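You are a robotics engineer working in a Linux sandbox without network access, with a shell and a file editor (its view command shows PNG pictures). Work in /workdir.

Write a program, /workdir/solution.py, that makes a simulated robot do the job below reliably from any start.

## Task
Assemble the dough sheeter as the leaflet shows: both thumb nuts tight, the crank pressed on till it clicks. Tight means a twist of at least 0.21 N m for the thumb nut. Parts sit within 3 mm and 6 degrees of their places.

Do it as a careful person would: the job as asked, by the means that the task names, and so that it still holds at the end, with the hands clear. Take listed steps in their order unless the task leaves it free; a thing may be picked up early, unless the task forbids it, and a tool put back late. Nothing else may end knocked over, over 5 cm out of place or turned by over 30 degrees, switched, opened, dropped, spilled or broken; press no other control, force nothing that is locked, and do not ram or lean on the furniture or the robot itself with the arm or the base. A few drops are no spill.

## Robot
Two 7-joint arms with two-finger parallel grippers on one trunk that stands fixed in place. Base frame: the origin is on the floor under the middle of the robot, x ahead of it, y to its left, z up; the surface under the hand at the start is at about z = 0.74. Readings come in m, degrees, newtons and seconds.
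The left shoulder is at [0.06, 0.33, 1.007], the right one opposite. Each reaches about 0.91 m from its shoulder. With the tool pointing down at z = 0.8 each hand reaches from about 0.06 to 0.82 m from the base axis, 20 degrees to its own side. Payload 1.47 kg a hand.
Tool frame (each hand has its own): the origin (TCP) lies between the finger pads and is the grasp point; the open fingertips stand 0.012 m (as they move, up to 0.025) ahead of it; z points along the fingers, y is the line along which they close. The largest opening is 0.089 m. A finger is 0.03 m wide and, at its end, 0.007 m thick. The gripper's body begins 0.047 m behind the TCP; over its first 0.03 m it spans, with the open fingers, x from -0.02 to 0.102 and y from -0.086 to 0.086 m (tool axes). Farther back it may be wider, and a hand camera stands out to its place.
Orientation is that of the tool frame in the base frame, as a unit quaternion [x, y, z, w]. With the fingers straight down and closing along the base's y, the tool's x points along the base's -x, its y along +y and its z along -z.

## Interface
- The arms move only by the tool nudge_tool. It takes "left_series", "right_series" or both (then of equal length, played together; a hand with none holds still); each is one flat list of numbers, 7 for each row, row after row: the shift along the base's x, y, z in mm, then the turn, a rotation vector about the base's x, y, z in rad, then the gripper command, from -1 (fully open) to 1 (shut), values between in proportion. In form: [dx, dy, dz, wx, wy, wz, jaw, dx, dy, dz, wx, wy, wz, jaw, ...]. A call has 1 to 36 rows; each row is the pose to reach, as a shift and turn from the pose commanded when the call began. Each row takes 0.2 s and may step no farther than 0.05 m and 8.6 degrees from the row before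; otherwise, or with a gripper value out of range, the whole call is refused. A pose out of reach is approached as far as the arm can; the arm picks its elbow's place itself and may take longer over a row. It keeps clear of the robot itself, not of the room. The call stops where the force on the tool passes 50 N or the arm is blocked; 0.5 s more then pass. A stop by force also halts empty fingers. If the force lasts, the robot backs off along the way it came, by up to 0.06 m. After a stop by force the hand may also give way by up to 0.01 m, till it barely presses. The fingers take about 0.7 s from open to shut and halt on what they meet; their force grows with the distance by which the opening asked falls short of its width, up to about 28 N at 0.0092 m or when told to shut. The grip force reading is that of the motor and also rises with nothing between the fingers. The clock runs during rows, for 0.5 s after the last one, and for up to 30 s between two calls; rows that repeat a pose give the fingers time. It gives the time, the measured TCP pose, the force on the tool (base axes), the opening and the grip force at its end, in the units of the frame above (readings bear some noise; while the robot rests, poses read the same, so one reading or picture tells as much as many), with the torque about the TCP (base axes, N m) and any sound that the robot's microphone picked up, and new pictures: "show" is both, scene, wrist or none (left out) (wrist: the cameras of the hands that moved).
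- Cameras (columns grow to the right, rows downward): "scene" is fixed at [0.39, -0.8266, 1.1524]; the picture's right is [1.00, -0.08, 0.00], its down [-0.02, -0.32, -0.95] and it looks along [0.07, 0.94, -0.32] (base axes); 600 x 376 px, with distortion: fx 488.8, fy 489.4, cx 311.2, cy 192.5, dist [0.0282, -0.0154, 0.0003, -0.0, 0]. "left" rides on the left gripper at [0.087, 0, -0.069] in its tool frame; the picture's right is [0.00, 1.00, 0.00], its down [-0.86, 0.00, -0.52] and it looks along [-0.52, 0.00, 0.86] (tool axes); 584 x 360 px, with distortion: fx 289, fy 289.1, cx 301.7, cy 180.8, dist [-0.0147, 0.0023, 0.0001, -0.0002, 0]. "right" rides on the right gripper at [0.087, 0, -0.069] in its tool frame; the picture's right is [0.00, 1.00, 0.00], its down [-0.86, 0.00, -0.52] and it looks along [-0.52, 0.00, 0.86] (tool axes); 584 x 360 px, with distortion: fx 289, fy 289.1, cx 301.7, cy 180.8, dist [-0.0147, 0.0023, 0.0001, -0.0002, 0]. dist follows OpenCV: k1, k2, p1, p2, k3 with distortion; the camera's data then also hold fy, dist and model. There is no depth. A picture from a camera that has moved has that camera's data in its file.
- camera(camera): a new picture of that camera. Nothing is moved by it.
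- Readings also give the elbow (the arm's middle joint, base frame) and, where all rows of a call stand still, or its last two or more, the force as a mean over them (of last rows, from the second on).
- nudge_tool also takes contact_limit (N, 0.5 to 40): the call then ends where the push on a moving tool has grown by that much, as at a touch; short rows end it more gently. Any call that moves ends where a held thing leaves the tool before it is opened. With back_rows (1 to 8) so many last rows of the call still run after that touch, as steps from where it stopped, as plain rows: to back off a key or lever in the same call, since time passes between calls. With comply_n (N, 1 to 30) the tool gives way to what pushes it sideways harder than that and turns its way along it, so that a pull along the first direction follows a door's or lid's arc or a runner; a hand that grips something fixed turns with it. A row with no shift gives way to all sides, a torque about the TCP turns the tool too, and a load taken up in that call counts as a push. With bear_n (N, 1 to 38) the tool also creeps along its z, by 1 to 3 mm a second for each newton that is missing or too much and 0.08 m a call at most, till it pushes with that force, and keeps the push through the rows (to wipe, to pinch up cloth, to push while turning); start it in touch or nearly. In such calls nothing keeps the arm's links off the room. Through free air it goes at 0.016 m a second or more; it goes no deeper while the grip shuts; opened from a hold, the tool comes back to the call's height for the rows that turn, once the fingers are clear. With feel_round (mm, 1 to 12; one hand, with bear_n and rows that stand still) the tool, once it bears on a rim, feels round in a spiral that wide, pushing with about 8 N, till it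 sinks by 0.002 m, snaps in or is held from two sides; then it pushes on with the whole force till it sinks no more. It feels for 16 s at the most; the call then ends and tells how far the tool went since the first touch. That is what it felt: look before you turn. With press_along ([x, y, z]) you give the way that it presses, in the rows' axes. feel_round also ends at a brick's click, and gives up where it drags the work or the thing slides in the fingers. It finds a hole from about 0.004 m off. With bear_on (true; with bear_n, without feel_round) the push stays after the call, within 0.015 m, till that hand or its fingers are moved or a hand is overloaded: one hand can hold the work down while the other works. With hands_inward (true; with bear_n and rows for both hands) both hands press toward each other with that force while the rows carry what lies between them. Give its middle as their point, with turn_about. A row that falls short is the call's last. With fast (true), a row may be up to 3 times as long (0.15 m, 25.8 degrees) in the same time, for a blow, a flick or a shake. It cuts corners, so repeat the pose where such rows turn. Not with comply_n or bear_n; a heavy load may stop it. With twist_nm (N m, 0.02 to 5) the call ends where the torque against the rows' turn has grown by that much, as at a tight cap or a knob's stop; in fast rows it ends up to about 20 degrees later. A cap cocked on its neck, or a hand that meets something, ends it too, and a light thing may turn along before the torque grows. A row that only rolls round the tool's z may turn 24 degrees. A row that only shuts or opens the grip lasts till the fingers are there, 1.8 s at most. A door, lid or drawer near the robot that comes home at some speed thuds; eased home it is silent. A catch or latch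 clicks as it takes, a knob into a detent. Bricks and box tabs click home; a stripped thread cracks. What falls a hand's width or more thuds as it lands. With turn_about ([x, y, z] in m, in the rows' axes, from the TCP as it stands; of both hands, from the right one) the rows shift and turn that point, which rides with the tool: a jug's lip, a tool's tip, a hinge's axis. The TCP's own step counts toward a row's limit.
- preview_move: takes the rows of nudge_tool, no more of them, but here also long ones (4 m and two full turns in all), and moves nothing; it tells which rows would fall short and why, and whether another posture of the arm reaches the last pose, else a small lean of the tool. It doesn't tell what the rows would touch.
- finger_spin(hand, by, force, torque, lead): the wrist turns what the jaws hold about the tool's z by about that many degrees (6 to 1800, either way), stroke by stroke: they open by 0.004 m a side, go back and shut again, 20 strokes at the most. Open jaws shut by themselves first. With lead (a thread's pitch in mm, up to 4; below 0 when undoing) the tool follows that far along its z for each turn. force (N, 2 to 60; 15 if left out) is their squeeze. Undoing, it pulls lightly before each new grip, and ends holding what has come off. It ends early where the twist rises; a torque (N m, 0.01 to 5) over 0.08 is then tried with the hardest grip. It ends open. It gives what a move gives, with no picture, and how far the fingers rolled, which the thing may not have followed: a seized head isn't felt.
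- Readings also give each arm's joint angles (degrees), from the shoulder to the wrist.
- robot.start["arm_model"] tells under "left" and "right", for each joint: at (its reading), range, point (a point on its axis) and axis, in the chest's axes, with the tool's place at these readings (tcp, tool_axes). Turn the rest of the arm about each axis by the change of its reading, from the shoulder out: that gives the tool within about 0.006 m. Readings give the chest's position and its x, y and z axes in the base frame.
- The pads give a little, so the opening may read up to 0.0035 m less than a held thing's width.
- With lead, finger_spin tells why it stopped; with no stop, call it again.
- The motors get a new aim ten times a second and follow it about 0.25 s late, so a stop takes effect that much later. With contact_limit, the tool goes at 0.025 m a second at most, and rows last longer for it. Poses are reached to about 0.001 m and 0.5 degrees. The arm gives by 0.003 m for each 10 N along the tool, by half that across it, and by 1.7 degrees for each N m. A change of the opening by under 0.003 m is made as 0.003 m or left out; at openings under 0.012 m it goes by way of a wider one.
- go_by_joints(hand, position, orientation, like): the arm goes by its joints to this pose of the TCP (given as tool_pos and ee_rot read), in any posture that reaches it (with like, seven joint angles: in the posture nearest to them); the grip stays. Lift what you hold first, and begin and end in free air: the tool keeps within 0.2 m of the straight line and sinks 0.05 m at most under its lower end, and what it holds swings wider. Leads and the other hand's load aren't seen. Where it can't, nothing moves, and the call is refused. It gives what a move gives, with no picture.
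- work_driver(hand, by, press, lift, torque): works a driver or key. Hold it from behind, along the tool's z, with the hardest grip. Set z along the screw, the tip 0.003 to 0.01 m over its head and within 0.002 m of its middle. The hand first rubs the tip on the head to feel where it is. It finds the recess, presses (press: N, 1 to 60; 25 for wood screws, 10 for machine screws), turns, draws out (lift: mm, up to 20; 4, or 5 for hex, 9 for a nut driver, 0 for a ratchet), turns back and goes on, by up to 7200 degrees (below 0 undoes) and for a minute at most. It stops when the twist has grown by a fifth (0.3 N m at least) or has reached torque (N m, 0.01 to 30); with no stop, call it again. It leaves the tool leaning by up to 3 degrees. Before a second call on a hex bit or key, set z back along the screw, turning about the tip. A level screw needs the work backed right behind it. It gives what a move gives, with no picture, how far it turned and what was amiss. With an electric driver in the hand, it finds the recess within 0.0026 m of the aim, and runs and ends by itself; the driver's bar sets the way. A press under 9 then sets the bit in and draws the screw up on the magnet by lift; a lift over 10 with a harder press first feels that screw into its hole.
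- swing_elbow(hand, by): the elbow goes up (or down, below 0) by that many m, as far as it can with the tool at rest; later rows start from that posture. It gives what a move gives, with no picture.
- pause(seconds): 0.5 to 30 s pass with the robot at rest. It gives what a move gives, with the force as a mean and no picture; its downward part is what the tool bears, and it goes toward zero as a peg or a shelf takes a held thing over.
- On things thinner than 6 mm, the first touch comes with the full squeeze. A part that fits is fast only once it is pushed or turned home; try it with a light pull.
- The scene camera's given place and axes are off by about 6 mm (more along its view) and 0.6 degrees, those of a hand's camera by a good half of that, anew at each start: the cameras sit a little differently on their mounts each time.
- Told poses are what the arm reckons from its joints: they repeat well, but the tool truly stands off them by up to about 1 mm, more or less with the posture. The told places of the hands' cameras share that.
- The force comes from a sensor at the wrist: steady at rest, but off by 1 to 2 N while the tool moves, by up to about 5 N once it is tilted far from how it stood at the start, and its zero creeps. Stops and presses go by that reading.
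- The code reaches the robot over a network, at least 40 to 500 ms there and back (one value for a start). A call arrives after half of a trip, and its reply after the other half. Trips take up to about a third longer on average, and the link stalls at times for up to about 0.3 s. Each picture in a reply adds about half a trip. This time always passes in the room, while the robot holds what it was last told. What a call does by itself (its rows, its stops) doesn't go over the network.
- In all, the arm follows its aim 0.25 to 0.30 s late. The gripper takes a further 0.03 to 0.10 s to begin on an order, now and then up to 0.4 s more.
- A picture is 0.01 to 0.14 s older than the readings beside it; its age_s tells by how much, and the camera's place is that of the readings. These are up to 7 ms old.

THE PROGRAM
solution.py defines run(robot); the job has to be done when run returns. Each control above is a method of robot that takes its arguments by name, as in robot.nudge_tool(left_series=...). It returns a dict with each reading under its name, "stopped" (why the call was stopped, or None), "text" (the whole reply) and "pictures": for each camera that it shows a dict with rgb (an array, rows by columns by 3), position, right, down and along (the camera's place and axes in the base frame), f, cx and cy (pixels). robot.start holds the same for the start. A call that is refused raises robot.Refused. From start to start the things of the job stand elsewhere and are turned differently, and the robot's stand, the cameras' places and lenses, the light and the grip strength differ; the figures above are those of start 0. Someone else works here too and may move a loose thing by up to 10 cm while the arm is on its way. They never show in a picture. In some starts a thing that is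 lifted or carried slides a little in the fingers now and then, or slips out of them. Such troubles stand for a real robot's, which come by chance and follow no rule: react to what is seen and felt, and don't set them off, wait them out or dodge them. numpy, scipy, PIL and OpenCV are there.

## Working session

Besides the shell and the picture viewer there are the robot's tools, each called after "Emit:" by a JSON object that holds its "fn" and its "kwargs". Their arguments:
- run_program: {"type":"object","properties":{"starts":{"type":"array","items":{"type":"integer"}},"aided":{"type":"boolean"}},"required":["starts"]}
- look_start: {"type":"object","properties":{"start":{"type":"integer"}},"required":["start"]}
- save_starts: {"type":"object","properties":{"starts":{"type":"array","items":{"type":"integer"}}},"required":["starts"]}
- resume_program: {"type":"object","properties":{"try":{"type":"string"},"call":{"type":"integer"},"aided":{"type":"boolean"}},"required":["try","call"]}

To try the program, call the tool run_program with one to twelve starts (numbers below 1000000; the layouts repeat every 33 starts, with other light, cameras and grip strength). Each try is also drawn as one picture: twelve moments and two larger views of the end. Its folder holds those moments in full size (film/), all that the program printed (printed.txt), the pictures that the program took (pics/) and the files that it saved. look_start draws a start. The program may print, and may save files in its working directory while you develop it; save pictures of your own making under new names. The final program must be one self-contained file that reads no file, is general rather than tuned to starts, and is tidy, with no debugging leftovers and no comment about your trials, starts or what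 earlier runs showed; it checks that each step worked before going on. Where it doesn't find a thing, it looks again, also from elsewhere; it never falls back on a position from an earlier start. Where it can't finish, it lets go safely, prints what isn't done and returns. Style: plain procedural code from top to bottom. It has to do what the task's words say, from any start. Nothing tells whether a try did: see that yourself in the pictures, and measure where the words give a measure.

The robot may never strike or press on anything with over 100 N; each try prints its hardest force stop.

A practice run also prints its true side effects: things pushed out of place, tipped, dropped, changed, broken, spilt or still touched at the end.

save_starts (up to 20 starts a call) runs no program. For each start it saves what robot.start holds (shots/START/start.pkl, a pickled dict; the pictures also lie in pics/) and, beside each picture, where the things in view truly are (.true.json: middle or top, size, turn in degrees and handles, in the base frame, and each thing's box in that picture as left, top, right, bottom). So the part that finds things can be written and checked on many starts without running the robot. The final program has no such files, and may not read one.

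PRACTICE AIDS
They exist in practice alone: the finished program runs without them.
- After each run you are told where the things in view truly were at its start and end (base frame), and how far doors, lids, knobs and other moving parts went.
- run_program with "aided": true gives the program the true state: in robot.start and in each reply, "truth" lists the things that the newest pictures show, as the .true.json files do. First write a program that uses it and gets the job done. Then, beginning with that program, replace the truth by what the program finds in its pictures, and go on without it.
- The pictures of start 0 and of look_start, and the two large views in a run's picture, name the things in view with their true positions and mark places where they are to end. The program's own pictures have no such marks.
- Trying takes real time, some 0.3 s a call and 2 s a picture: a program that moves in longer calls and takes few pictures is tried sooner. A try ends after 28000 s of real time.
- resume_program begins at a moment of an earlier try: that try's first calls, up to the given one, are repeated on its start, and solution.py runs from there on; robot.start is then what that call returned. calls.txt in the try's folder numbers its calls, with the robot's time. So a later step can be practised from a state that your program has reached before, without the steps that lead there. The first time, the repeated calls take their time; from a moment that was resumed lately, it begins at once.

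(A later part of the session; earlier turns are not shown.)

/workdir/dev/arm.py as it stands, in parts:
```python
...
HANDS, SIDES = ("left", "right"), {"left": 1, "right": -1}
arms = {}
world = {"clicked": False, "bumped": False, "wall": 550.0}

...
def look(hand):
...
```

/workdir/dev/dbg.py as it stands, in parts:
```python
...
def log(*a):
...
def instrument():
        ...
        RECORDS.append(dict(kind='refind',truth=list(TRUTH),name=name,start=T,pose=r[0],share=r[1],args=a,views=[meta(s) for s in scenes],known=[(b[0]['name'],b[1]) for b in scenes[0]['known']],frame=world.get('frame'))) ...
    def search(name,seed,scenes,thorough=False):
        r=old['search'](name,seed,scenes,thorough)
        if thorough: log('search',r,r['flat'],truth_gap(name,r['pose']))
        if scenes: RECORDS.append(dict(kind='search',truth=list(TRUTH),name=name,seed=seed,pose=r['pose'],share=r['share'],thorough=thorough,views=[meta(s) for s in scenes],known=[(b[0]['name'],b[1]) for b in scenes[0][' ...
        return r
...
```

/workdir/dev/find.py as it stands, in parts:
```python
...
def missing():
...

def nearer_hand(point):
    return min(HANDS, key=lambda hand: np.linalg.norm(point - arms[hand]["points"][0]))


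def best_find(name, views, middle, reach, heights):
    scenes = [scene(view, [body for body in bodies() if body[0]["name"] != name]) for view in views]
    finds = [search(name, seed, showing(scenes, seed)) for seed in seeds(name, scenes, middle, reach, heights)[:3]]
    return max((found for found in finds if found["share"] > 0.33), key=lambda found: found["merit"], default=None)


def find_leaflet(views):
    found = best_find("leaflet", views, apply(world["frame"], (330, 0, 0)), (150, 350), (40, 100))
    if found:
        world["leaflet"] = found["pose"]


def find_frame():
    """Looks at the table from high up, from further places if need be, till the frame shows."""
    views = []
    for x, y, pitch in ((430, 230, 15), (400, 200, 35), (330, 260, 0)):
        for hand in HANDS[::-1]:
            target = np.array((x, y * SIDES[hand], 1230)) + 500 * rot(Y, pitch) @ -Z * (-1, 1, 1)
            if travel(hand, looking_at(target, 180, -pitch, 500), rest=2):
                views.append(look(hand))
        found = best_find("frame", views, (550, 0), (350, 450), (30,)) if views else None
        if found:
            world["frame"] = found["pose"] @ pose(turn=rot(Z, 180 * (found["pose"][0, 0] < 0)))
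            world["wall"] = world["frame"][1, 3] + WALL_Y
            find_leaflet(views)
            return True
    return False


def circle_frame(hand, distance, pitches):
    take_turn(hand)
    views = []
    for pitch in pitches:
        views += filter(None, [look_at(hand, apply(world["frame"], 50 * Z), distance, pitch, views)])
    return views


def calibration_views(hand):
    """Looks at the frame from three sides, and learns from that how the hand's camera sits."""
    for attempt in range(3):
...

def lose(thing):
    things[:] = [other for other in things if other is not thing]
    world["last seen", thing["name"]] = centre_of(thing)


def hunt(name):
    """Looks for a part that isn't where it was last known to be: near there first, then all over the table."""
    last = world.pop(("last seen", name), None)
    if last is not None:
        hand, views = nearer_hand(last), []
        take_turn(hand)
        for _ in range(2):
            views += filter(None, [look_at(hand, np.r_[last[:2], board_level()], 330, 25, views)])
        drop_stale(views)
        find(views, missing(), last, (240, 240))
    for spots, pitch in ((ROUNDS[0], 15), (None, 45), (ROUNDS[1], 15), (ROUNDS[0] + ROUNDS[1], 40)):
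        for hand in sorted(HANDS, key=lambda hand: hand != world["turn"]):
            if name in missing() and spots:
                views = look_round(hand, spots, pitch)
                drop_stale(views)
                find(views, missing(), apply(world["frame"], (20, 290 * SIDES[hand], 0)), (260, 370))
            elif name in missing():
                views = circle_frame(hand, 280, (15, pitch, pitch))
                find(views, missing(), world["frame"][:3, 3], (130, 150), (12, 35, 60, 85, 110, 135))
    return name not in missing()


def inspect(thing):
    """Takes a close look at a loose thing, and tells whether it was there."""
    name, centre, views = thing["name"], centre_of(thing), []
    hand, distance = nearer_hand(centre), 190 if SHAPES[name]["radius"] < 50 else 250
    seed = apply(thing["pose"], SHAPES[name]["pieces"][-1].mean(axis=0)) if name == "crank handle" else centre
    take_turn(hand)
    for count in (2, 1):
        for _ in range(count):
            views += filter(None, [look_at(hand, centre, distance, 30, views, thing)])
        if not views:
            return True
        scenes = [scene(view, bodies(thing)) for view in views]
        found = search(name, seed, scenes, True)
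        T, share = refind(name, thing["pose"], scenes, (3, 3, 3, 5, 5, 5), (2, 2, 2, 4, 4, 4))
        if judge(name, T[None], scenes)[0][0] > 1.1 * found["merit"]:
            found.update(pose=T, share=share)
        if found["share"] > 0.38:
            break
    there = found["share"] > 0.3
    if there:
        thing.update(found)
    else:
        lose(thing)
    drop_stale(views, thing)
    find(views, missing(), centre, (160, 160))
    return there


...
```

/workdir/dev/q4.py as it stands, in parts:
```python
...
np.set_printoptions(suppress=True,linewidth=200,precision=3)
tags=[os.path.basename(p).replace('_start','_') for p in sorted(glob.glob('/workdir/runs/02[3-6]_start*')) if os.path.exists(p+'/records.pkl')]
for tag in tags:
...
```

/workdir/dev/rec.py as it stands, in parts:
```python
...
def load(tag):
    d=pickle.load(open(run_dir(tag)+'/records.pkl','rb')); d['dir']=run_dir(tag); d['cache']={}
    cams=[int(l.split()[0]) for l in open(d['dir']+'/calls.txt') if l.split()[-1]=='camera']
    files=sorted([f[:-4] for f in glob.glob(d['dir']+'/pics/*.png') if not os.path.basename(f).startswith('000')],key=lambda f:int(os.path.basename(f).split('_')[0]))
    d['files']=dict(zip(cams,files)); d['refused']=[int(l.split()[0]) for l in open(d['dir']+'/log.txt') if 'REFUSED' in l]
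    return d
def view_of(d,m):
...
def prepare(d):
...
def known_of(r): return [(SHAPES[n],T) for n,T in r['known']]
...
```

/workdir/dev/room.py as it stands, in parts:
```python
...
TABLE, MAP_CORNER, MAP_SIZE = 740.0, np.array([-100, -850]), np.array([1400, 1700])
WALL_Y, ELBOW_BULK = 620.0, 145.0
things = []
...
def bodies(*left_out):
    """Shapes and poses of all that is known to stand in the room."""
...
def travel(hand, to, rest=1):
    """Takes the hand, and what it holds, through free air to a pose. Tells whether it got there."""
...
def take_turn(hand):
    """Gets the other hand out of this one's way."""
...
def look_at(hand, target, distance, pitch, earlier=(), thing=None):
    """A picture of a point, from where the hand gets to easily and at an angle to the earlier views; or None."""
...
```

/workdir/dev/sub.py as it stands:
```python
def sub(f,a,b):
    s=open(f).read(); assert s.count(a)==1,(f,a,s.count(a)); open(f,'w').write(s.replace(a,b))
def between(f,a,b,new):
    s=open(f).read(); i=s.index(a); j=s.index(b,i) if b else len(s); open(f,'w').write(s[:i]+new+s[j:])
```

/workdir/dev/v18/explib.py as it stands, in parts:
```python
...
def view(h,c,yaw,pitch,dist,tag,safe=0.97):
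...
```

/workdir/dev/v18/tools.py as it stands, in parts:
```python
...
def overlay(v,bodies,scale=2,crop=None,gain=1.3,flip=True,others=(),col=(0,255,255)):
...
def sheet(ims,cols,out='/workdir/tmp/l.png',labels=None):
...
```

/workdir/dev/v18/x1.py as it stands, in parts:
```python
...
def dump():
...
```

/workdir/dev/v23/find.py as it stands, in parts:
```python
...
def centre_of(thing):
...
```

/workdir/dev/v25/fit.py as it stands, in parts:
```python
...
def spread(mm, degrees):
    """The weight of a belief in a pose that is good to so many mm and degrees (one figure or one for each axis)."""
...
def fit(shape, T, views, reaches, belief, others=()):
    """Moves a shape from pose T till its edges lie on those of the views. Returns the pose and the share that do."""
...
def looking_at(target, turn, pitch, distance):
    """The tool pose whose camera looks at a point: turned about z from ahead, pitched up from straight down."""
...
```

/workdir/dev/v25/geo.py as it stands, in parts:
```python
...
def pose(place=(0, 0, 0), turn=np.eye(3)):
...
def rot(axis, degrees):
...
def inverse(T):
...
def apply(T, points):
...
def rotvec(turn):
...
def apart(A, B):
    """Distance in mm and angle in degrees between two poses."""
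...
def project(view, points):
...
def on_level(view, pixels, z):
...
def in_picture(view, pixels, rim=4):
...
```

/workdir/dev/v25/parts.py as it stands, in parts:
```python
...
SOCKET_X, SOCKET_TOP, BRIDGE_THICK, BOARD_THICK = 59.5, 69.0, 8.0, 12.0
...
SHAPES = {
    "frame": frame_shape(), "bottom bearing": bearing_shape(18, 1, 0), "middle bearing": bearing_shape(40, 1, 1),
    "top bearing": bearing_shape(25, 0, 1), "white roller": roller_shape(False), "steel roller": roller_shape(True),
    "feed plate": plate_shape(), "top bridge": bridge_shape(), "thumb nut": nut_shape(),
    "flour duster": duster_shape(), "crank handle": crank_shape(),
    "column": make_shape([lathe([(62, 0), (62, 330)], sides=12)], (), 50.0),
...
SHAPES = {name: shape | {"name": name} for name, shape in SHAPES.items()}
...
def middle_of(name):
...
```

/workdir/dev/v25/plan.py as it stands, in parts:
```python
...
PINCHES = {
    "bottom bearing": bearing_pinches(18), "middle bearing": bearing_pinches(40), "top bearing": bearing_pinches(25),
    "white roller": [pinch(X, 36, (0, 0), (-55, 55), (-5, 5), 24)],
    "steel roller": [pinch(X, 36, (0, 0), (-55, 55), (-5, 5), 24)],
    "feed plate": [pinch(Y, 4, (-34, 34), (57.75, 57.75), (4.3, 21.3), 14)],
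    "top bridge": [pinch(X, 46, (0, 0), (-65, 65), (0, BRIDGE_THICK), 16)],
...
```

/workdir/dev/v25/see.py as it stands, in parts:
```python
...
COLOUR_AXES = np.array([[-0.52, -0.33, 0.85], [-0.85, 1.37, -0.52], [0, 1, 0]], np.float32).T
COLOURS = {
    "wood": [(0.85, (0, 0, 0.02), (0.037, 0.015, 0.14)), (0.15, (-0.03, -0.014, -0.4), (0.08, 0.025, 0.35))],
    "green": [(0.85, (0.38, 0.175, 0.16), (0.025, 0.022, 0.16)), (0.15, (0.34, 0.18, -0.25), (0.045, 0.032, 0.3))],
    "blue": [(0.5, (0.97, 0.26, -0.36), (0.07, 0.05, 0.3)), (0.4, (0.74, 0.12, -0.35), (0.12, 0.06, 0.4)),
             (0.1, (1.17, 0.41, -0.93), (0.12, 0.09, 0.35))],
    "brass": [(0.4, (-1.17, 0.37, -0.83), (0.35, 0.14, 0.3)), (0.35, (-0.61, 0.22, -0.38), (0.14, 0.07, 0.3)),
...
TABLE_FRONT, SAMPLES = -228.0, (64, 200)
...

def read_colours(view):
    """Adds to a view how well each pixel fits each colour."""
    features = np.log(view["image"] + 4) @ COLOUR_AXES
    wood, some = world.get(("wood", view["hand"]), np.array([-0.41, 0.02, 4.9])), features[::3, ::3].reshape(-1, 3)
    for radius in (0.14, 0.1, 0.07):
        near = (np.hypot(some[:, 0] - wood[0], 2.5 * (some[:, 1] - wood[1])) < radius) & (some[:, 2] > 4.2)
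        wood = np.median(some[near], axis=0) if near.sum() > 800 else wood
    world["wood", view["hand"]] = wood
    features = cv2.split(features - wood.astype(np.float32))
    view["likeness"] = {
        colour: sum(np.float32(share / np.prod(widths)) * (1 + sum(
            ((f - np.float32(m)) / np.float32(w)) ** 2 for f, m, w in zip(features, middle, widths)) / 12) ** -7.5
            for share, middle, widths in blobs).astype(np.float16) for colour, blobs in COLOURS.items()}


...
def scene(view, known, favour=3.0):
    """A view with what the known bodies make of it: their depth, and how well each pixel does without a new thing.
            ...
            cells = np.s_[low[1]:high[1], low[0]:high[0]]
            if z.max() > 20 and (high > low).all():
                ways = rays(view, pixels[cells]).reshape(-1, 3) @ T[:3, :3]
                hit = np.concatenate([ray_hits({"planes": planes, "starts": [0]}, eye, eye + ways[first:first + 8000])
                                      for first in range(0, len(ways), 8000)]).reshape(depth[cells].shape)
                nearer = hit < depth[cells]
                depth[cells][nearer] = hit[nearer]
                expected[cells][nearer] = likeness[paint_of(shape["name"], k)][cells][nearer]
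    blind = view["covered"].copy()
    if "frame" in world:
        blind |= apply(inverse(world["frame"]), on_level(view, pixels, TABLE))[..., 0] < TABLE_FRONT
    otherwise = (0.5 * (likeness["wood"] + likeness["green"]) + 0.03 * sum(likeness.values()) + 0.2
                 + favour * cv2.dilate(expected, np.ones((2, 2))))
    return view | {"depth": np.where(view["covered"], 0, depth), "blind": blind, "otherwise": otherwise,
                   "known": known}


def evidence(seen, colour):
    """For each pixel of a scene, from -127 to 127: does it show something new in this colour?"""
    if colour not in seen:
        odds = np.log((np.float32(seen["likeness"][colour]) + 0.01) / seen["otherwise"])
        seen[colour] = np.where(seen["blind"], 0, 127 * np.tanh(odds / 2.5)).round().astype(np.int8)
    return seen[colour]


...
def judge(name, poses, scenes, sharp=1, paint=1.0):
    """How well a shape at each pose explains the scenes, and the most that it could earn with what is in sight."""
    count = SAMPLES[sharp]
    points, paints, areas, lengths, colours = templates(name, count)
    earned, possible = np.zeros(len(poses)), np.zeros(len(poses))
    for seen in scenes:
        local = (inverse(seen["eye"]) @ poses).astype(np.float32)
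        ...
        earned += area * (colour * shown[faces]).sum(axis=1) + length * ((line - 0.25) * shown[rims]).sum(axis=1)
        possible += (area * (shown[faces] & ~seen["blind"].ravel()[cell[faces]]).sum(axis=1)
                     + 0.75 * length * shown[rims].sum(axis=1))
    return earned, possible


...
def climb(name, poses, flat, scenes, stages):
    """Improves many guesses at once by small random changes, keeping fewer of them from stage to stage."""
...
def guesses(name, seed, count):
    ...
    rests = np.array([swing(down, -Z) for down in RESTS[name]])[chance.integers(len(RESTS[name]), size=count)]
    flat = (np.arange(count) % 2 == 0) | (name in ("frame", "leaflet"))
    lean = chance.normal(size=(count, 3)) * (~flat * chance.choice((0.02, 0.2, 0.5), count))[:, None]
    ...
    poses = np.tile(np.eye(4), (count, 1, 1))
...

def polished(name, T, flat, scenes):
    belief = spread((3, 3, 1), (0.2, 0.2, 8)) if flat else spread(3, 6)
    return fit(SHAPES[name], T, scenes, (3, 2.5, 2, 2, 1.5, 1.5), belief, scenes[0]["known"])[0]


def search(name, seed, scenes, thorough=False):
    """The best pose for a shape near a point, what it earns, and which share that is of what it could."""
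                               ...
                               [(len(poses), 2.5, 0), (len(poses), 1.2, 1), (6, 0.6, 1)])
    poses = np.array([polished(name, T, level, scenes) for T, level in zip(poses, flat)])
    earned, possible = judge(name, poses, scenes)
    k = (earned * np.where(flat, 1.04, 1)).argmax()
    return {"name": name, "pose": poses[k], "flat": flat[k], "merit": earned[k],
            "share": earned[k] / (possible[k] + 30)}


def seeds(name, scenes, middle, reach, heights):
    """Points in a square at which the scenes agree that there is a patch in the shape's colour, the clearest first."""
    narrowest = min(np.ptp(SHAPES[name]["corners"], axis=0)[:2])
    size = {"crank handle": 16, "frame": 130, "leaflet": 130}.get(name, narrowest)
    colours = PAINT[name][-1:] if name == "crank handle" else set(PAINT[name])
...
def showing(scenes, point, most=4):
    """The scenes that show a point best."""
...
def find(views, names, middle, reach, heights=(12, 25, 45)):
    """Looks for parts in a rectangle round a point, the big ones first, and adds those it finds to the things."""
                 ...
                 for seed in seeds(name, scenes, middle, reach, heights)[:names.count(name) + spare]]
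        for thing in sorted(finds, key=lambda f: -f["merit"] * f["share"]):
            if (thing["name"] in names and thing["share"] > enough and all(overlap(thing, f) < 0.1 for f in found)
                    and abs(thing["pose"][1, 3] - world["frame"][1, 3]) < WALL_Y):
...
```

View /workdir/tmp/l.png

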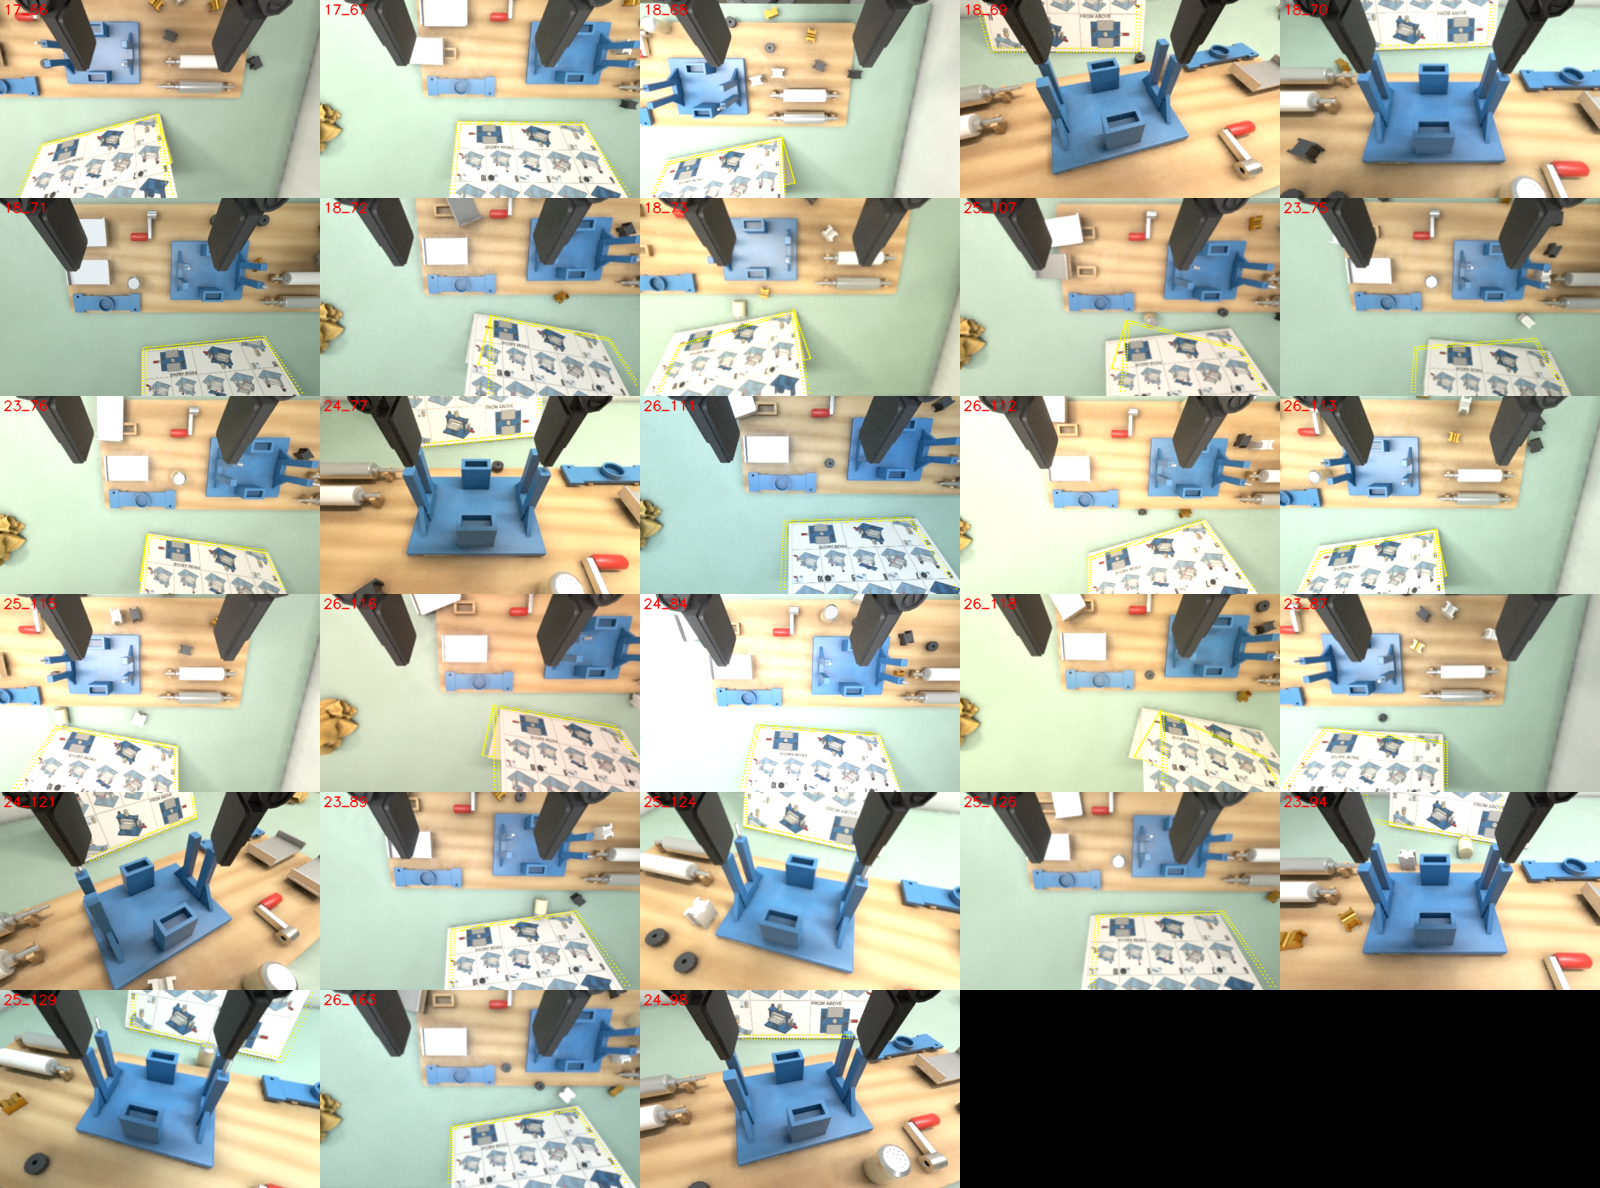

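```bash
cd /workdir/dev; export OMP_NUM_THREADS=1 OPENBLAS_NUM_THREADS=1; cat > e4.py <<'E'
from sub import *
between('find.py','def best_find(','def circle_frame(','''def find_leaflet(views):
    """Tries the leaflet in all places on the table behind the board."""
    scenes = [scene(view, [body for body in bodies() if body[0]["name"] != "leaflet"]) for view in views]
    poses = world["frame"] @ [pose((x, y, -BOARD_THICK), rot(Z, yaw)) for x in range(140, 421, 14)
                              for y in range(-300, 301, 20) for yaw in range(-40, 41, 5)]
    poses = climb("leaflet", poses, np.ones(len(poses), bool), scenes, [(60, 4, 0), (30, 2, 0), (12, 1, 1)])[0]
    poses = np.array([polished("leaflet", T, True, scenes) for T in poses])
    earned, possible = judge("leaflet", poses, scenes)
    if (earned / (possible + 30))[earned.argmax()] > 0.33:
        world["leaflet"] = poses[earned.argmax()]


def find_frame():
    """Looks at the table from high up, from further places if need be, till the frame shows."""
    views = []
    for x, y, pitch in ((430, 230, 15), (400, 200, 35), (330, 260, 0)):
        for hand in HANDS[::-1]:
            target = np.array((x, y * SIDES[hand], 1230)) + 500 * rot(Y, pitch) @ -Z * (-1, 1, 1)
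            if travel(hand, looking_at(target, 180, -pitch, 500), rest=2):
                views.append(look(hand))
        scenes = [scene(view, bodies()) for view in views]
        finds = [search("frame", seed, showing(scenes, seed))
                 for seed in seeds("frame", scenes, (550, 0), (350, 450), (30,))[:3]]
        found = max((found for found in finds if found["share"] > 0.33), key=lambda f: f["merit"], default=None)
        if found:
            world["frame"] = found["pose"] @ pose(turn=rot(Z, 180 * (found["pose"][0, 0] < 0)))
            world["wall"] = world["frame"][1, 3] + WALL_Y
            find_leaflet(views)
            return True
    return False


''')
sub('see.py','''{"crank handle": 16, "frame": 130, "leaflet": 130}''','''{"crank handle": 16, "frame": 130}''')
sub('see.py','''(name in ("frame", "leaflet"))''','''(name == "frame")''')
sub('see.py','''def read_colours(view):
    """Adds to a view how well each pixel fits each colour."""
    features = np.log(view["image"] + 4) @ COLOUR_AXES
    wood, some = world.get(("wood", view["hand"]), np.array([-0.41, 0.02, 4.9])), features[::3, ::3].reshape(-1, 3)
''','''def guess_wood(pixels):
    """The wood's colour under a camera's cast: one that abounds in a picture together with the table's green."""
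    coolness, greenness = np.arange(-0.7, 0.25, 0.02), np.arange(-0.2, 0.42, 0.01)
    counts = cv2.GaussianBlur(np.histogram2d(pixels[:, 0], pixels[:, 1], (coolness, greenness))[0], (0, 0), 1.5)
    across, along = np.round(np.divide(COLOURS["green"][0][1][:2], (0.02, 0.01))).astype(int)
    both = counts[:-across, :-along] * counts[across:, along:]
    i, j = np.unravel_index(both.argmax(), both.shape)
    return np.array([coolness[i], greenness[j], 4.9])


def read_colours(view):
    """Adds to a view how well each pixel fits each colour."""
    features = np.log(view["image"] + 4) @ COLOUR_AXES
    some = features[::3, ::3].reshape(-1, 3)
    wood = world["wood", view["hand"]] if ("wood", view["hand"]) in world else guess_wood(some)
''')
E
python3 e4.py; cat > q7.py <<'E'
from rec import *
import time
np.set_printoptions(suppress=True,linewidth=200,precision=2)
tags=sys.argv[2:]
ims=[];labels=[]
for tag in tags:
    d=load(tag); prepare(d); old=world.pop('leaflet'); oldw=[world.pop(('wood',h)) for h in HANDS]
    ms={m['call']:m for r in d['records'] for m in r['views'] if m['call']<85}
    first=[r for r in d['records'] if r['name']=='frame'][0]
    world['frame']=[r['frame'] for r in d['records'] if r['frame'] is not None and r['views'][-1]['call']<85][-1]
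    views=[view_of(d,ms[k]) for k in sorted(ms)]
    t=time.process_time(); find_leaflet(views[:2]); L1=world.get('leaflet'); t1=time.process_time(); w1=[world.get(('wood',h)) for h in HANDS]
    find_leaflet(views); L=world['leaflet']; t2=time.process_time()
    print(tag,len(views),'first-second',np.array(apart(L1,L)),'old',np.array(apart(old,L)),'place',(inverse(world['frame'])@L)[:2,3].round(0),np.degrees(rotvec(L[:3,:3]))[2].round(0),round(t1-t,1),round(t2-t1,1),'wood',w1[0]-oldw[0],w1[1]-oldw[1],flush=True)
    v=max(views,key=lambda v: in_picture(v,project(v,apply(L,SHAPES['leaflet']['edges'][:,0]))[0]).mean())
    ims.append(cv2.resize(overlay(v,[(SHAPES['leaflet'],L)],scale=1),(320,198),interpolation=cv2.INTER_AREA)); labels.append(tag)
sheet(ims,5,labels=labels); os.rename('/workdir/tmp/l.png',f'/workdir/tmp/{sys.argv[1]}.png')
E
nproc; python3 q7.py la 18_72 18_73 25_107 23_75 26_118 23_94 26_116 26_112 26_111 24_98 25_129 17_66 24_121 24_84 23_76
```

```text
1
18_72 20 first-second [9.21 2.77] old [55.31  1.03] place [231. -57.] -11.0 1.3 7.1 wood [ 0.03 -0.01 -0.02] [ 0.01 -0.   -0.08]
18_73 21 first-second [1.89 0.37] old [15.72  6.65] place [ 231. -102.] 11.0 0.9 7.4 wood [ 0.04 -0.01 -0.03] [ 0.02 -0.    0.04]
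25_107 18 first-second [1.44 1.56] old [61.9  21.49] place [214. -81.] 7.0 0.9 6.1 wood [ 0.04 -0.01 -0.07] [ 0.01 -0.01 -0.06]
23_75 17 first-second [7.56 0.36] old [49.76 10.03] place [251.  30.] -5.0 0.9 5.8 wood [ 0.03 -0.01 -0.04] [ 0.02 -0.01 -0.03]
26_118 17 first-second [7.54 1.96] old [70.2  13.26] place [228.  40.] -11.0 0.9 6.1 wood [ 0.02 -0.01 -0.01] [ 0.01 -0.01  0.04]
23_94 18 first-second [3.88 1.13] old [91.34  1.46] place [261. -54.] -17.0 0.9 6.1 wood [ 0.02 -0.   -0.06] [ 0.02 -0.    0.24]
26_116 19 first-second [7.77 0.71] old [16.45  0.49] place [221. -26.] -10.0 0.9 6.6 wood [ 0.02 -0.01  0.  ] [-0.06 -0.07  0.05]
26_112 16 first-second [4.35 0.07] old [12.04  3.06] place [ 237. -106.] 18.0 0.9 5.3 wood [ 0.01 -0.   -0.12] [ 0.01 -0.    0.03]
26_111 18 first-second [0.25 0.17] old [12.62  1.35] place [223. -72.] 3.0 0.9 6.1 wood [ 0.08 -0.01  0.18] [ 0.03 -0.01 -0.08]
24_98 18 first-second [9.76 0.24] old [7.02 1.12] place [225. -60.] -15.0 0.9 6.1 wood [ 0.07 -0.02  0.09] [ 0.05 -0.01  0.17]
25_129 17 first-second [3.9  0.05] old [15.28  0.2 ] place [235. -47.] -6.0 0.9 5.7 wood [ 0.05 -0.01  0.02] [ 0.02 -0.    0.18]
17_66 19 first-second [6.18 0.29] old [9.86 0.33] place [244. -33.] 16.0 0.9 6.3 wood [ 0.02 -0.01 -0.05] [0.01 0.   0.09]
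24_121 17 first-second [10.38  0.25] old [3.24 0.12] place [ 244. -119.] 7.0 0.9 5.5 wood [-0.    0.   -0.12] [-0.01 -0.    0.03]
24_84 15 first-second [4.86 0.29] old [1.   0.29] place [218. -78.] -5.0 0.9 5.0 wood [ 0.05 -0.02  0.11] [-0.01 -0.    0.05]
23_76 19 first-second [1.91 1.49] old [3.79 1.72] place [252. -77.] -10.0 0.9 6.2 wood [ 0.03 -0.   -0.02] [ 0.01 -0.01 -0.09]
```

View /workdir/tmp/la.png

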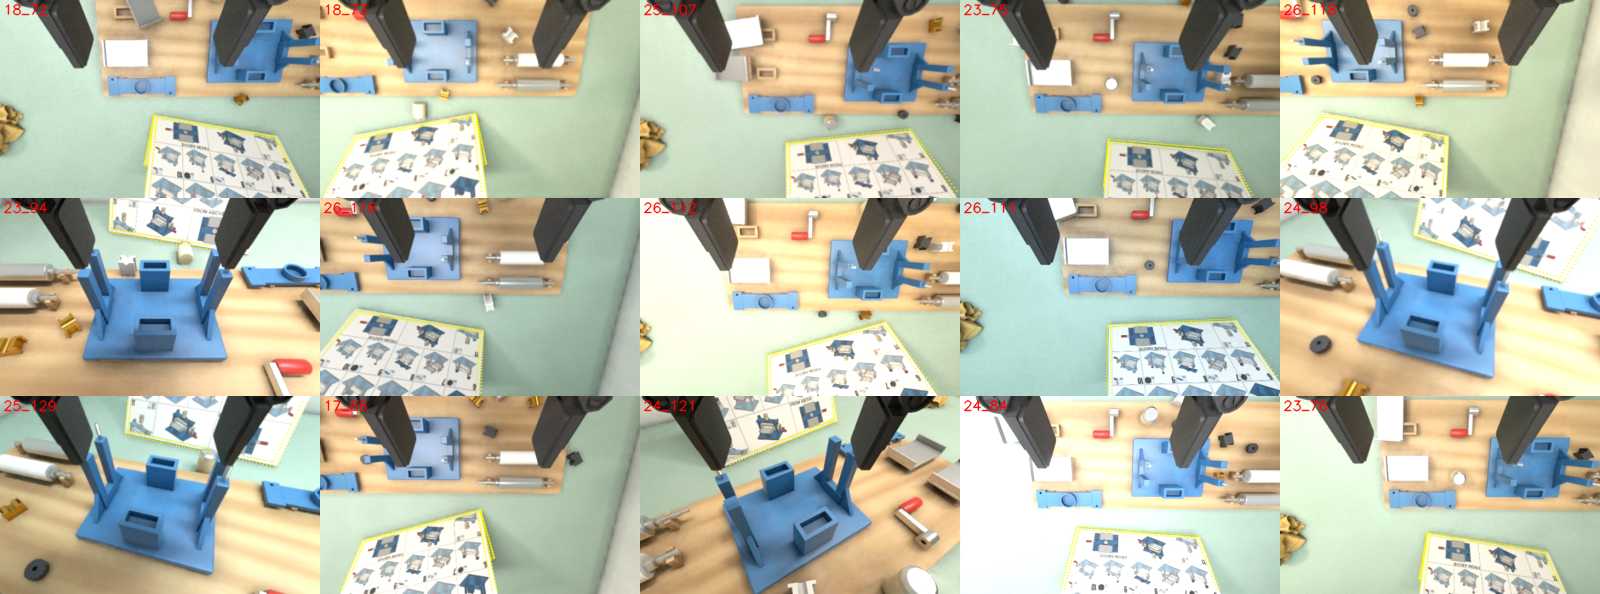

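```bash
cd /workdir/dev; export OMP_NUM_THREADS=1 OPENBLAS_NUM_THREADS=1; cat > q8.py <<'E'
from rec import *
np.set_printoptions(suppress=True,linewidth=200,precision=2)
tags=[os.path.basename(p).replace('_start','_') for p in sorted(glob.glob('/workdir/runs/02[3-6]_start*')) if os.path.exists(p+'/records.pkl')]
rows=[]
for tag in tags:
    d=load(tag)
    for r in d['records']:
        if r['kind']=='search' and r['thorough'] and r['share']>0.26:
            c=apply(r['pose'],middle_of(r['name'])); ts=[1000*np.array(t['centre']) for t in r['truth'] if t['name']==r['name']]
            err=min([np.linalg.norm(c-t) for t in ts],default=999)
            views=[view_of(d,m) for m in r['views']]
            e=fit(SHAPES[r['name']],r['pose'],views,(1.5,),spread(0.01,0.01),known_of(r))[1]
            rows.append((tag,r['views'][-1]['call'],r['name'],err,r['share'],e))
pickle.dump(rows,open('/workdir/tmp/edges.pkl','wb'))
for name in PINCHES:
    real=np.array([(s,e) for _,_,n,err,s,e in rows if n==name and err<(25 if 'crank' in name else 12)])
    print(name,len(real),'share',np.percentile(real[:,0],[0,2,10,50]),'edges',np.percentile(real[:,1],[0,2,10,50]))
for t,c,n,err,s,e in rows:
    if err>(25 if 'crank' in n else 12): print('FALSE',t,c,n,round(err),round(s,2),round(e,2))
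E
python3 q8.py
```

```text
bottom bearing 65 share [0.46 0.5  0.53 0.58] edges [0.45 0.47 0.5  0.57]
middle bearing 60 share [0.41 0.46 0.51 0.57] edges [0.34 0.42 0.45 0.53]
top bearing 65 share [0.32 0.5  0.53 0.58] edges [0.16 0.38 0.43 0.55]
white roller 23 share [0.63 0.63 0.64 0.66] edges [0.31 0.32 0.37 0.46]
steel roller 21 share [0.42 0.44 0.49 0.52] edges [0.31 0.31 0.32 0.36]
feed plate 40 share [0.41 0.46 0.57 0.67] edges [0.27 0.31 0.35 0.45]
top bridge 19 share [0.7  0.7  0.71 0.72] edges [0.36 0.39 0.44 0.49]
thumb nut 50 share [0.45 0.52 0.54 0.6 ] edges [0.24 0.38 0.42 0.48]
flour duster 26 share [0.38 0.39 0.42 0.48] edges [0.31 0.32 0.36 0.43]
crank handle 34 share [0.4  0.41 0.43 0.48] edges [0.33 0.34 0.35 0.41]
FALSE 023_89 746 crank handle 39 0.26 0.33
FALSE 024_74 301 bottom bearing 669 0.32 0.16
FALSE 024_74 305 bottom bearing 675 0.3 0.11
FALSE 024_74 315 bottom bearing 672 0.4 0.17
FALSE 024_74 325 bottom bearing 672 0.38 0.21
FALSE 024_74 336 bottom bearing 670 0.38 0.16
FALSE 026_116 450 feed plate 181 0.37 0.06
FALSE 026_116 453 feed plate 131 0.35 0.02
FALSE 026_116 465 feed plate 127 0.41 0.04
FALSE 026_116 475 feed plate 174 0.38 0.01
FALSE 026_116 478 feed plate 127 0.34 0.05
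FALSE 026_116 488 feed plate 174 0.39 0.04
FALSE 026_116 500 feed plate 220 0.34 0.02
FALSE 026_116 503 feed plate 171 0.37 0.03
FALSE 026_116 513 feed plate 197 0.39 0.0
FALSE 026_116 523 feed plate 271 0.4 0.0
FALSE 026_116 536 feed plate 378 0.35 0.01
FALSE 026_116 539 feed plate 337 0.34 0.0
FALSE 026_116 549 feed plate 361 0.37 0.0
FALSE 026_116 552 feed plate 381 0.35 0.0
FALSE 026_116 565 feed plate 384 0.39 0.0
FALSE 026_116 577 feed plate 369 0.39 0.0
FALSE 026_116 587 feed plate 350 0.39 0.0
FALSE 026_116 600 feed plate 367 0.35 0.01
FALSE 026_116 603 feed plate 351 0.36 0.0
FALSE 026_116 615 feed plate 351 0.36 0.01
FALSE 026_116 618 feed plate 255 0.31 0.0
FALSE 026_118 203 middle bearing 533 0.34 0.15
FALSE 026_118 211 middle bearing 533 0.28 0.1
```

```bash
cd /workdir; ls runs/026_start118; ls runs/026_start118/pics | head -8; ls shots | tr '\n' ' '; ls shots/$(ls shots | head -1)/pics; head -c 700 shots/$(ls shots | head -1)/pics/*scene.true.json
```

```text
calls.txt
film
film.png
log.txt
pics
printed.txt
records.pkl
solution.py
000_left.json
000_left.png
000_right.json
000_right.png
000_scene.json
000_scene.png
005_right.json
005_right.png
0 1 10 11 12 13 14 15 16 17 18 19 2 20 21 22 23 24 25 26 27 28 29 3 30 31 32 4 5 6 7 8 9 000_left.json
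000_left.png
000_left.true.json
000_right.json
000_right.png
000_right.true.json
000_scene.json
000_scene.png
000_scene.true.json
{"time_s": 0.0, "things": [{"name": "bottom bearing", "centre": [0.298, 0.392, 0.761], "size": [0.023, 0.034, 0.018], "yaw": -162.0, "tilt": 0, "foot_top_z": [0.752, 0.77], "box": [235, 182, 248, 193]}, {"name": "bottom bearing", "centre": [0.295, 0.235, 0.761], "size": [0.023, 0.034, 0.018], "yaw": 139.0, "tilt": 0, "foot_top_z": [0.752, 0.77], "box": [226, 202, 244, 215]}, {"name": "middle bearing", "centre": [0.28, 0.297, 0.772], "size": [0.023, 0.034, 0.04], "yaw": -145.0, "tilt": 0, "foot_top_z": [0.752, 0.792], "box": [223, 185, 240, 205]}, {"name": "middle bearing", "centre": [0.229, 0.395, 0.76], "size": [0.023, 0.034, 0.04], "yaw": 164.0, "tilt": 0, "foot_top_z": [0.74, 0.78], "box"
```

```bash
cd /workdir/dev; export OMP_NUM_THREADS=1 OPENBLAS_NUM_THREADS=1; cat > e5.py <<'E'
from sub import *
sub('see.py','''    blind = view["covered"].copy()
    if "frame" in world:
        blind |= apply(inverse(world["frame"]), on_level(view, pixels, TABLE))[..., 0] < TABLE_FRONT
    otherwise = (0.5 * (likeness["wood"] + likeness["green"]) + 0.03 * sum(likeness.values()) + 0.2
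                 + favour * cv2.dilate(expected, np.ones((2, 2))))
    return view | {"depth": np.where(view["covered"], 0, depth), "blind": blind, "otherwise": otherwise,
                   "known": known}


def evidence(seen, colour):
    """For each pixel of a scene, from -127 to 127: does it show something new in this colour?"""
    if colour not in seen:
        odds = np.log((np.float32(seen["likeness"][colour]) + 0.01) / seen["otherwise"])
        seen[colour] = np.where(seen["blind"], 0, 127 * np.tanh(odds / 2.5)).round().astype(np.int8)
    return seen[colour]
''','''    low, high = (apply(inverse(world["frame"]), on_level(view, pixels, TABLE + z))[..., 0] - TABLE_FRONT
                 if "frame" in world else np.ones_like(depth) for z in (0, 45))
    otherwise = (0.5 * (likeness["wood"] + likeness["green"]) + 0.03 * sum(likeness.values()) + 0.2
                 + (low < 0) * likeness["dark"] + favour * cv2.dilate(expected, np.ones((2, 2))))
    return view | {"depth": np.where(view["covered"], 0, depth), "otherwise": otherwise, "known": known,
                   "blind": view["covered"] | (np.maximum(low, high) < -25), "gloom": low < 0}


def evidence(seen, colour):
    """For each pixel of a scene, from -127 to 127: does it show something new in this colour?

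    Beyond the table's front edge the pixels tell nothing, nor for dark things in the gloom just past it.
    """
    if colour not in seen:
        odds = np.log((np.float32(seen["likeness"][colour]) + 0.01) / seen["otherwise"])
        blind = seen["blind"] | (seen["gloom"] & (colour == "dark"))
        seen[colour] = np.where(blind, 0, 127 * np.tanh(odds / 2.5)).round().astype(np.int8)
    return seen[colour]
''')
sub('see.py','''        possible += (area * (shown[faces] & ~seen["blind"].ravel()[cell[faces]]).sum(axis=1)
                     + 0.75 * length * shown[rims].sum(axis=1))
''','''        possible += area * (shown[faces] & (colour != 0)).sum(axis=1) + 0.75 * length * shown[rims].sum(axis=1)
''')
sub('see.py','''    return fit(SHAPES[name], T, scenes, (3, 2.5, 2, 2, 1.5, 1.5), belief, scenes[0]["known"])[0]
''','''    return fit(SHAPES[name], T, scenes, (3, 2.5, 2, 2, 1.5, 1.5), belief, scenes[0]["known"])
''')
sub('see.py','''    poses = np.array([polished(name, T, level, scenes) for T, level in zip(poses, flat)])
    earned, possible = judge(name, poses, scenes)
    k = (earned * np.where(flat, 1.04, 1)).argmax()
    return {"name": name, "pose": poses[k], "flat": flat[k], "merit": earned[k],
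            "share": earned[k] / (possible[k] + 30)}
''','''    poses, on_edges = zip(*[polished(name, T, level, scenes) for T, level in zip(poses, flat)])
    earned, possible = judge(name, np.array(poses), scenes)
    k = (earned * np.where(flat, 1.04, 1)).argmax()
    return {"name": name, "pose": poses[k], "flat": flat[k], "merit": earned[k],
            "share": min(earned[k] / (possible[k] + 30), 1.5 * on_edges[k])}
''')
sub('find.py','''polished("leaflet", T, True, scenes) for''','''polished("leaflet", T, True, scenes)[0] for''')
E
python3 e5.py; cat > q9.py <<'E'
from rec import *
import time, see
np.set_printoptions(suppress=True,linewidth=200,precision=0)
def truth(s):
    ts=[]
    for f in glob.glob(f'/workdir/shots/{s%33}/pics/*.true.json'):
        for t in json.load(open(f))['things']:
            if t['name'] in PINCHES and not any(u['name']==t['name'] and u['centre']==t['centre'] for u in ts): ts.append(t)
    return ts
ALL=[]
old=see.search
def search(*a,**k): r=old(*a,**k); ALL.append(r); return r
see.search=search
for tag in sys.argv[1:]:
    d=load(tag); prepare(d); world.pop('leaflet'); [world.pop(('wood',h)) for h in HANDS]
    end=int([l for l in open(d['dir']+'/log.txt') if '=survey' in l][0].split()[0])
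    ms={m['call']:m for r in d['records'] for m in r['views'] if m['call']<=end}
    world['frame']=[r['frame'] for r in d['records'] if r['frame'] is not None and r['views'][-1]['call']<=end][-1]
    views=[view_of(d,ms[k]) for k in sorted(ms)]
    for v in views[:2]: read_colours(v)
    views=views[2:]
    t=time.process_time(); ALL.clear()
    find_leaflet(views)
    find(views, missing(), apply(world["frame"], (-10, 0, 0)), (230, 520))
    ts=truth(int(tag.split('_')[1]))
    def err(th): return min([np.linalg.norm(apply(th['pose'],middle_of(th['name']))-1000*np.array(t['centre'])) for t in ts if t['name']==th['name']],default=999)
    low=min(things,key=lambda th:th['share'])
    fake=[th for th in ALL if min(np.linalg.norm(apply(th['pose'],middle_of(th['name']))-1000*np.array(t['centre'])) for t in ts)>60]
    print(tag,len(ts),'missing',missing(),'wrong',[(th['name'],round(err(th)),round(th['share'],2)) for th in things if err(th)>(30 if 'crank' in th['name'] else 14)],'lowest',low['name'],round(low['share'],2),'best phantom',max([(round(float(th['share']),2),th['name']) for th in fake],default=None),round(time.process_time()-t),flush=True)
E
python3 q9.py 26_118 26_116 26_111 26_112 26_113 26_163 25_107 25_115 25_124 25_126 25_129 24_74 24_77 24_84 24_98 24_121
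```

```text
26_118 15 missing [] wrong [] lowest steel roller 0.43 best phantom (0.22, 'steel roller') 24
26_116 14 missing [] wrong [('top bearing', 83, np.float64(0.48))] lowest top bearing 0.36 best phantom (0.48, 'top bearing') 19
26_111 15 missing [] wrong [] lowest crank handle 0.43 best phantom (0.34, 'middle bearing') 20
26_112 15 missing [] wrong [] lowest middle bearing 0.43 best phantom (0.31, 'steel roller') 22
26_113 15 missing [] wrong [] lowest flour duster 0.35 best phantom (0.25, 'middle bearing') 21
26_163 15 missing [] wrong [] lowest flour duster 0.4 best phantom (0.13, 'middle bearing') 23
25_107 15 missing [] wrong [] lowest crank handle 0.43 best phantom (0.25, 'middle bearing') 19
25_115 15 missing [] wrong [] lowest crank handle 0.4 best phantom (0.27, 'steel roller') 21
25_124 15 missing [] wrong [] lowest steel roller 0.41 best phantom (0.3, 'middle bearing') 20
25_126 14 missing [] wrong [('middle bearing', 215, np.float64(0.57))] lowest flour duster 0.36 best phantom (0.57, 'middle bearing') 19
25_129 15 missing [] wrong [] lowest crank handle 0.4 best phantom (0.15, 'feed plate') 20
24_74 15 missing [] wrong [] lowest crank handle 0.45 best phantom (0.41, 'feed plate') 16
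24_77 15 missing [] wrong [] lowest flour duster 0.44 best phantom (0.22, 'middle bearing') 21
24_84 15 missing [] wrong [] lowest steel roller 0.38 best phantom (0.27, 'middle bearing') 21
24_98 15 missing [] wrong [] lowest crank handle 0.44 best phantom (0.19, 'crank handle') 19
24_121 15 missing [] wrong [] lowest crank handle 0.41 best phantom (0.16, 'steel roller') 17
```

```bash
cd /workdir/dev; export OMP_NUM_THREADS=1 OPENBLAS_NUM_THREADS=1; cat > e6.py <<'E'
from sub import *
sub('arm.py','"wall": 550.0}','"wall": 550.0, "misses": []}')
sub('see.py','''        for thing in sorted(finds, key=lambda f: -f["merit"] * f["share"]):
''','''        for thing in finds:
            thing["share"] -= 0.1 * sum(name == thing["name"] and np.linalg.norm(place - thing["pose"][:3, 3]) < 50
                                        for name, place in world["misses"])
        for thing in sorted(finds, key=lambda f: -f["merit"] * f["share"]):
''')
sub('find.py','''def lose(thing):
    things[:] = [other for other in things if other is not thing]
    world["last seen", thing["name"]] = centre_of(thing)
''','''def lose(thing):
    """Forgets a thing. If it had been seen where it now doesn't show, such a sight counts for less from now on."""
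    things[:] = [other for other in things if other is not thing]
    world["last seen", thing["name"]] = centre_of(thing)
    if thing["share"] > 0:
        world["misses"].append((thing["name"], thing["pose"][:3, 3]))
''')
sub('find.py','''    hand, distance = nearer_hand(centre), 190 if SHAPES[name]["radius"] < 50 else 250
    seed = apply(thing["pose"], SHAPES[name]["pieces"][-1].mean(axis=0)) if name == "crank handle" else centre
    take_turn(hand)
    for count in (2, 1):
        for _ in range(count):
            views += filter(None, [look_at(hand, centre, distance, 30, views, thing)])
        if not views:
            return True
        scenes''','''    distance, found = 190 if SHAPES[name]["radius"] < 50 else 250, {"share": 0}
    seed = apply(thing["pose"], SHAPES[name]["pieces"][-1].mean(axis=0)) if name == "crank handle" else centre
    near, far = hands_for(centre)
    for count in (2, 1):
        hand = near if views or count == 2 else far
        take_turn(hand)
        for _ in range(count):
            views += filter(None, [look_at(hand, centre, distance, 30, views, thing)])
        if not views:
            continue
        scenes''')
sub('find.py','''def nearer_hand(point):
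    return min(HANDS, key''','''def hands_for(point):
    """Both hands, the one nearer to a point first."""
    return sorted(HANDS, key''')
sub('find.py','hand, views = nearer_hand(last), []','hand, views = hands_for(last)[0], []')
E
python3 e6.py; grep -n "nearer_hand" *.py | grep -v "^e[0-9]"; ./mk.sh dbg
```

```text
2313 /workdir/solution.py
```

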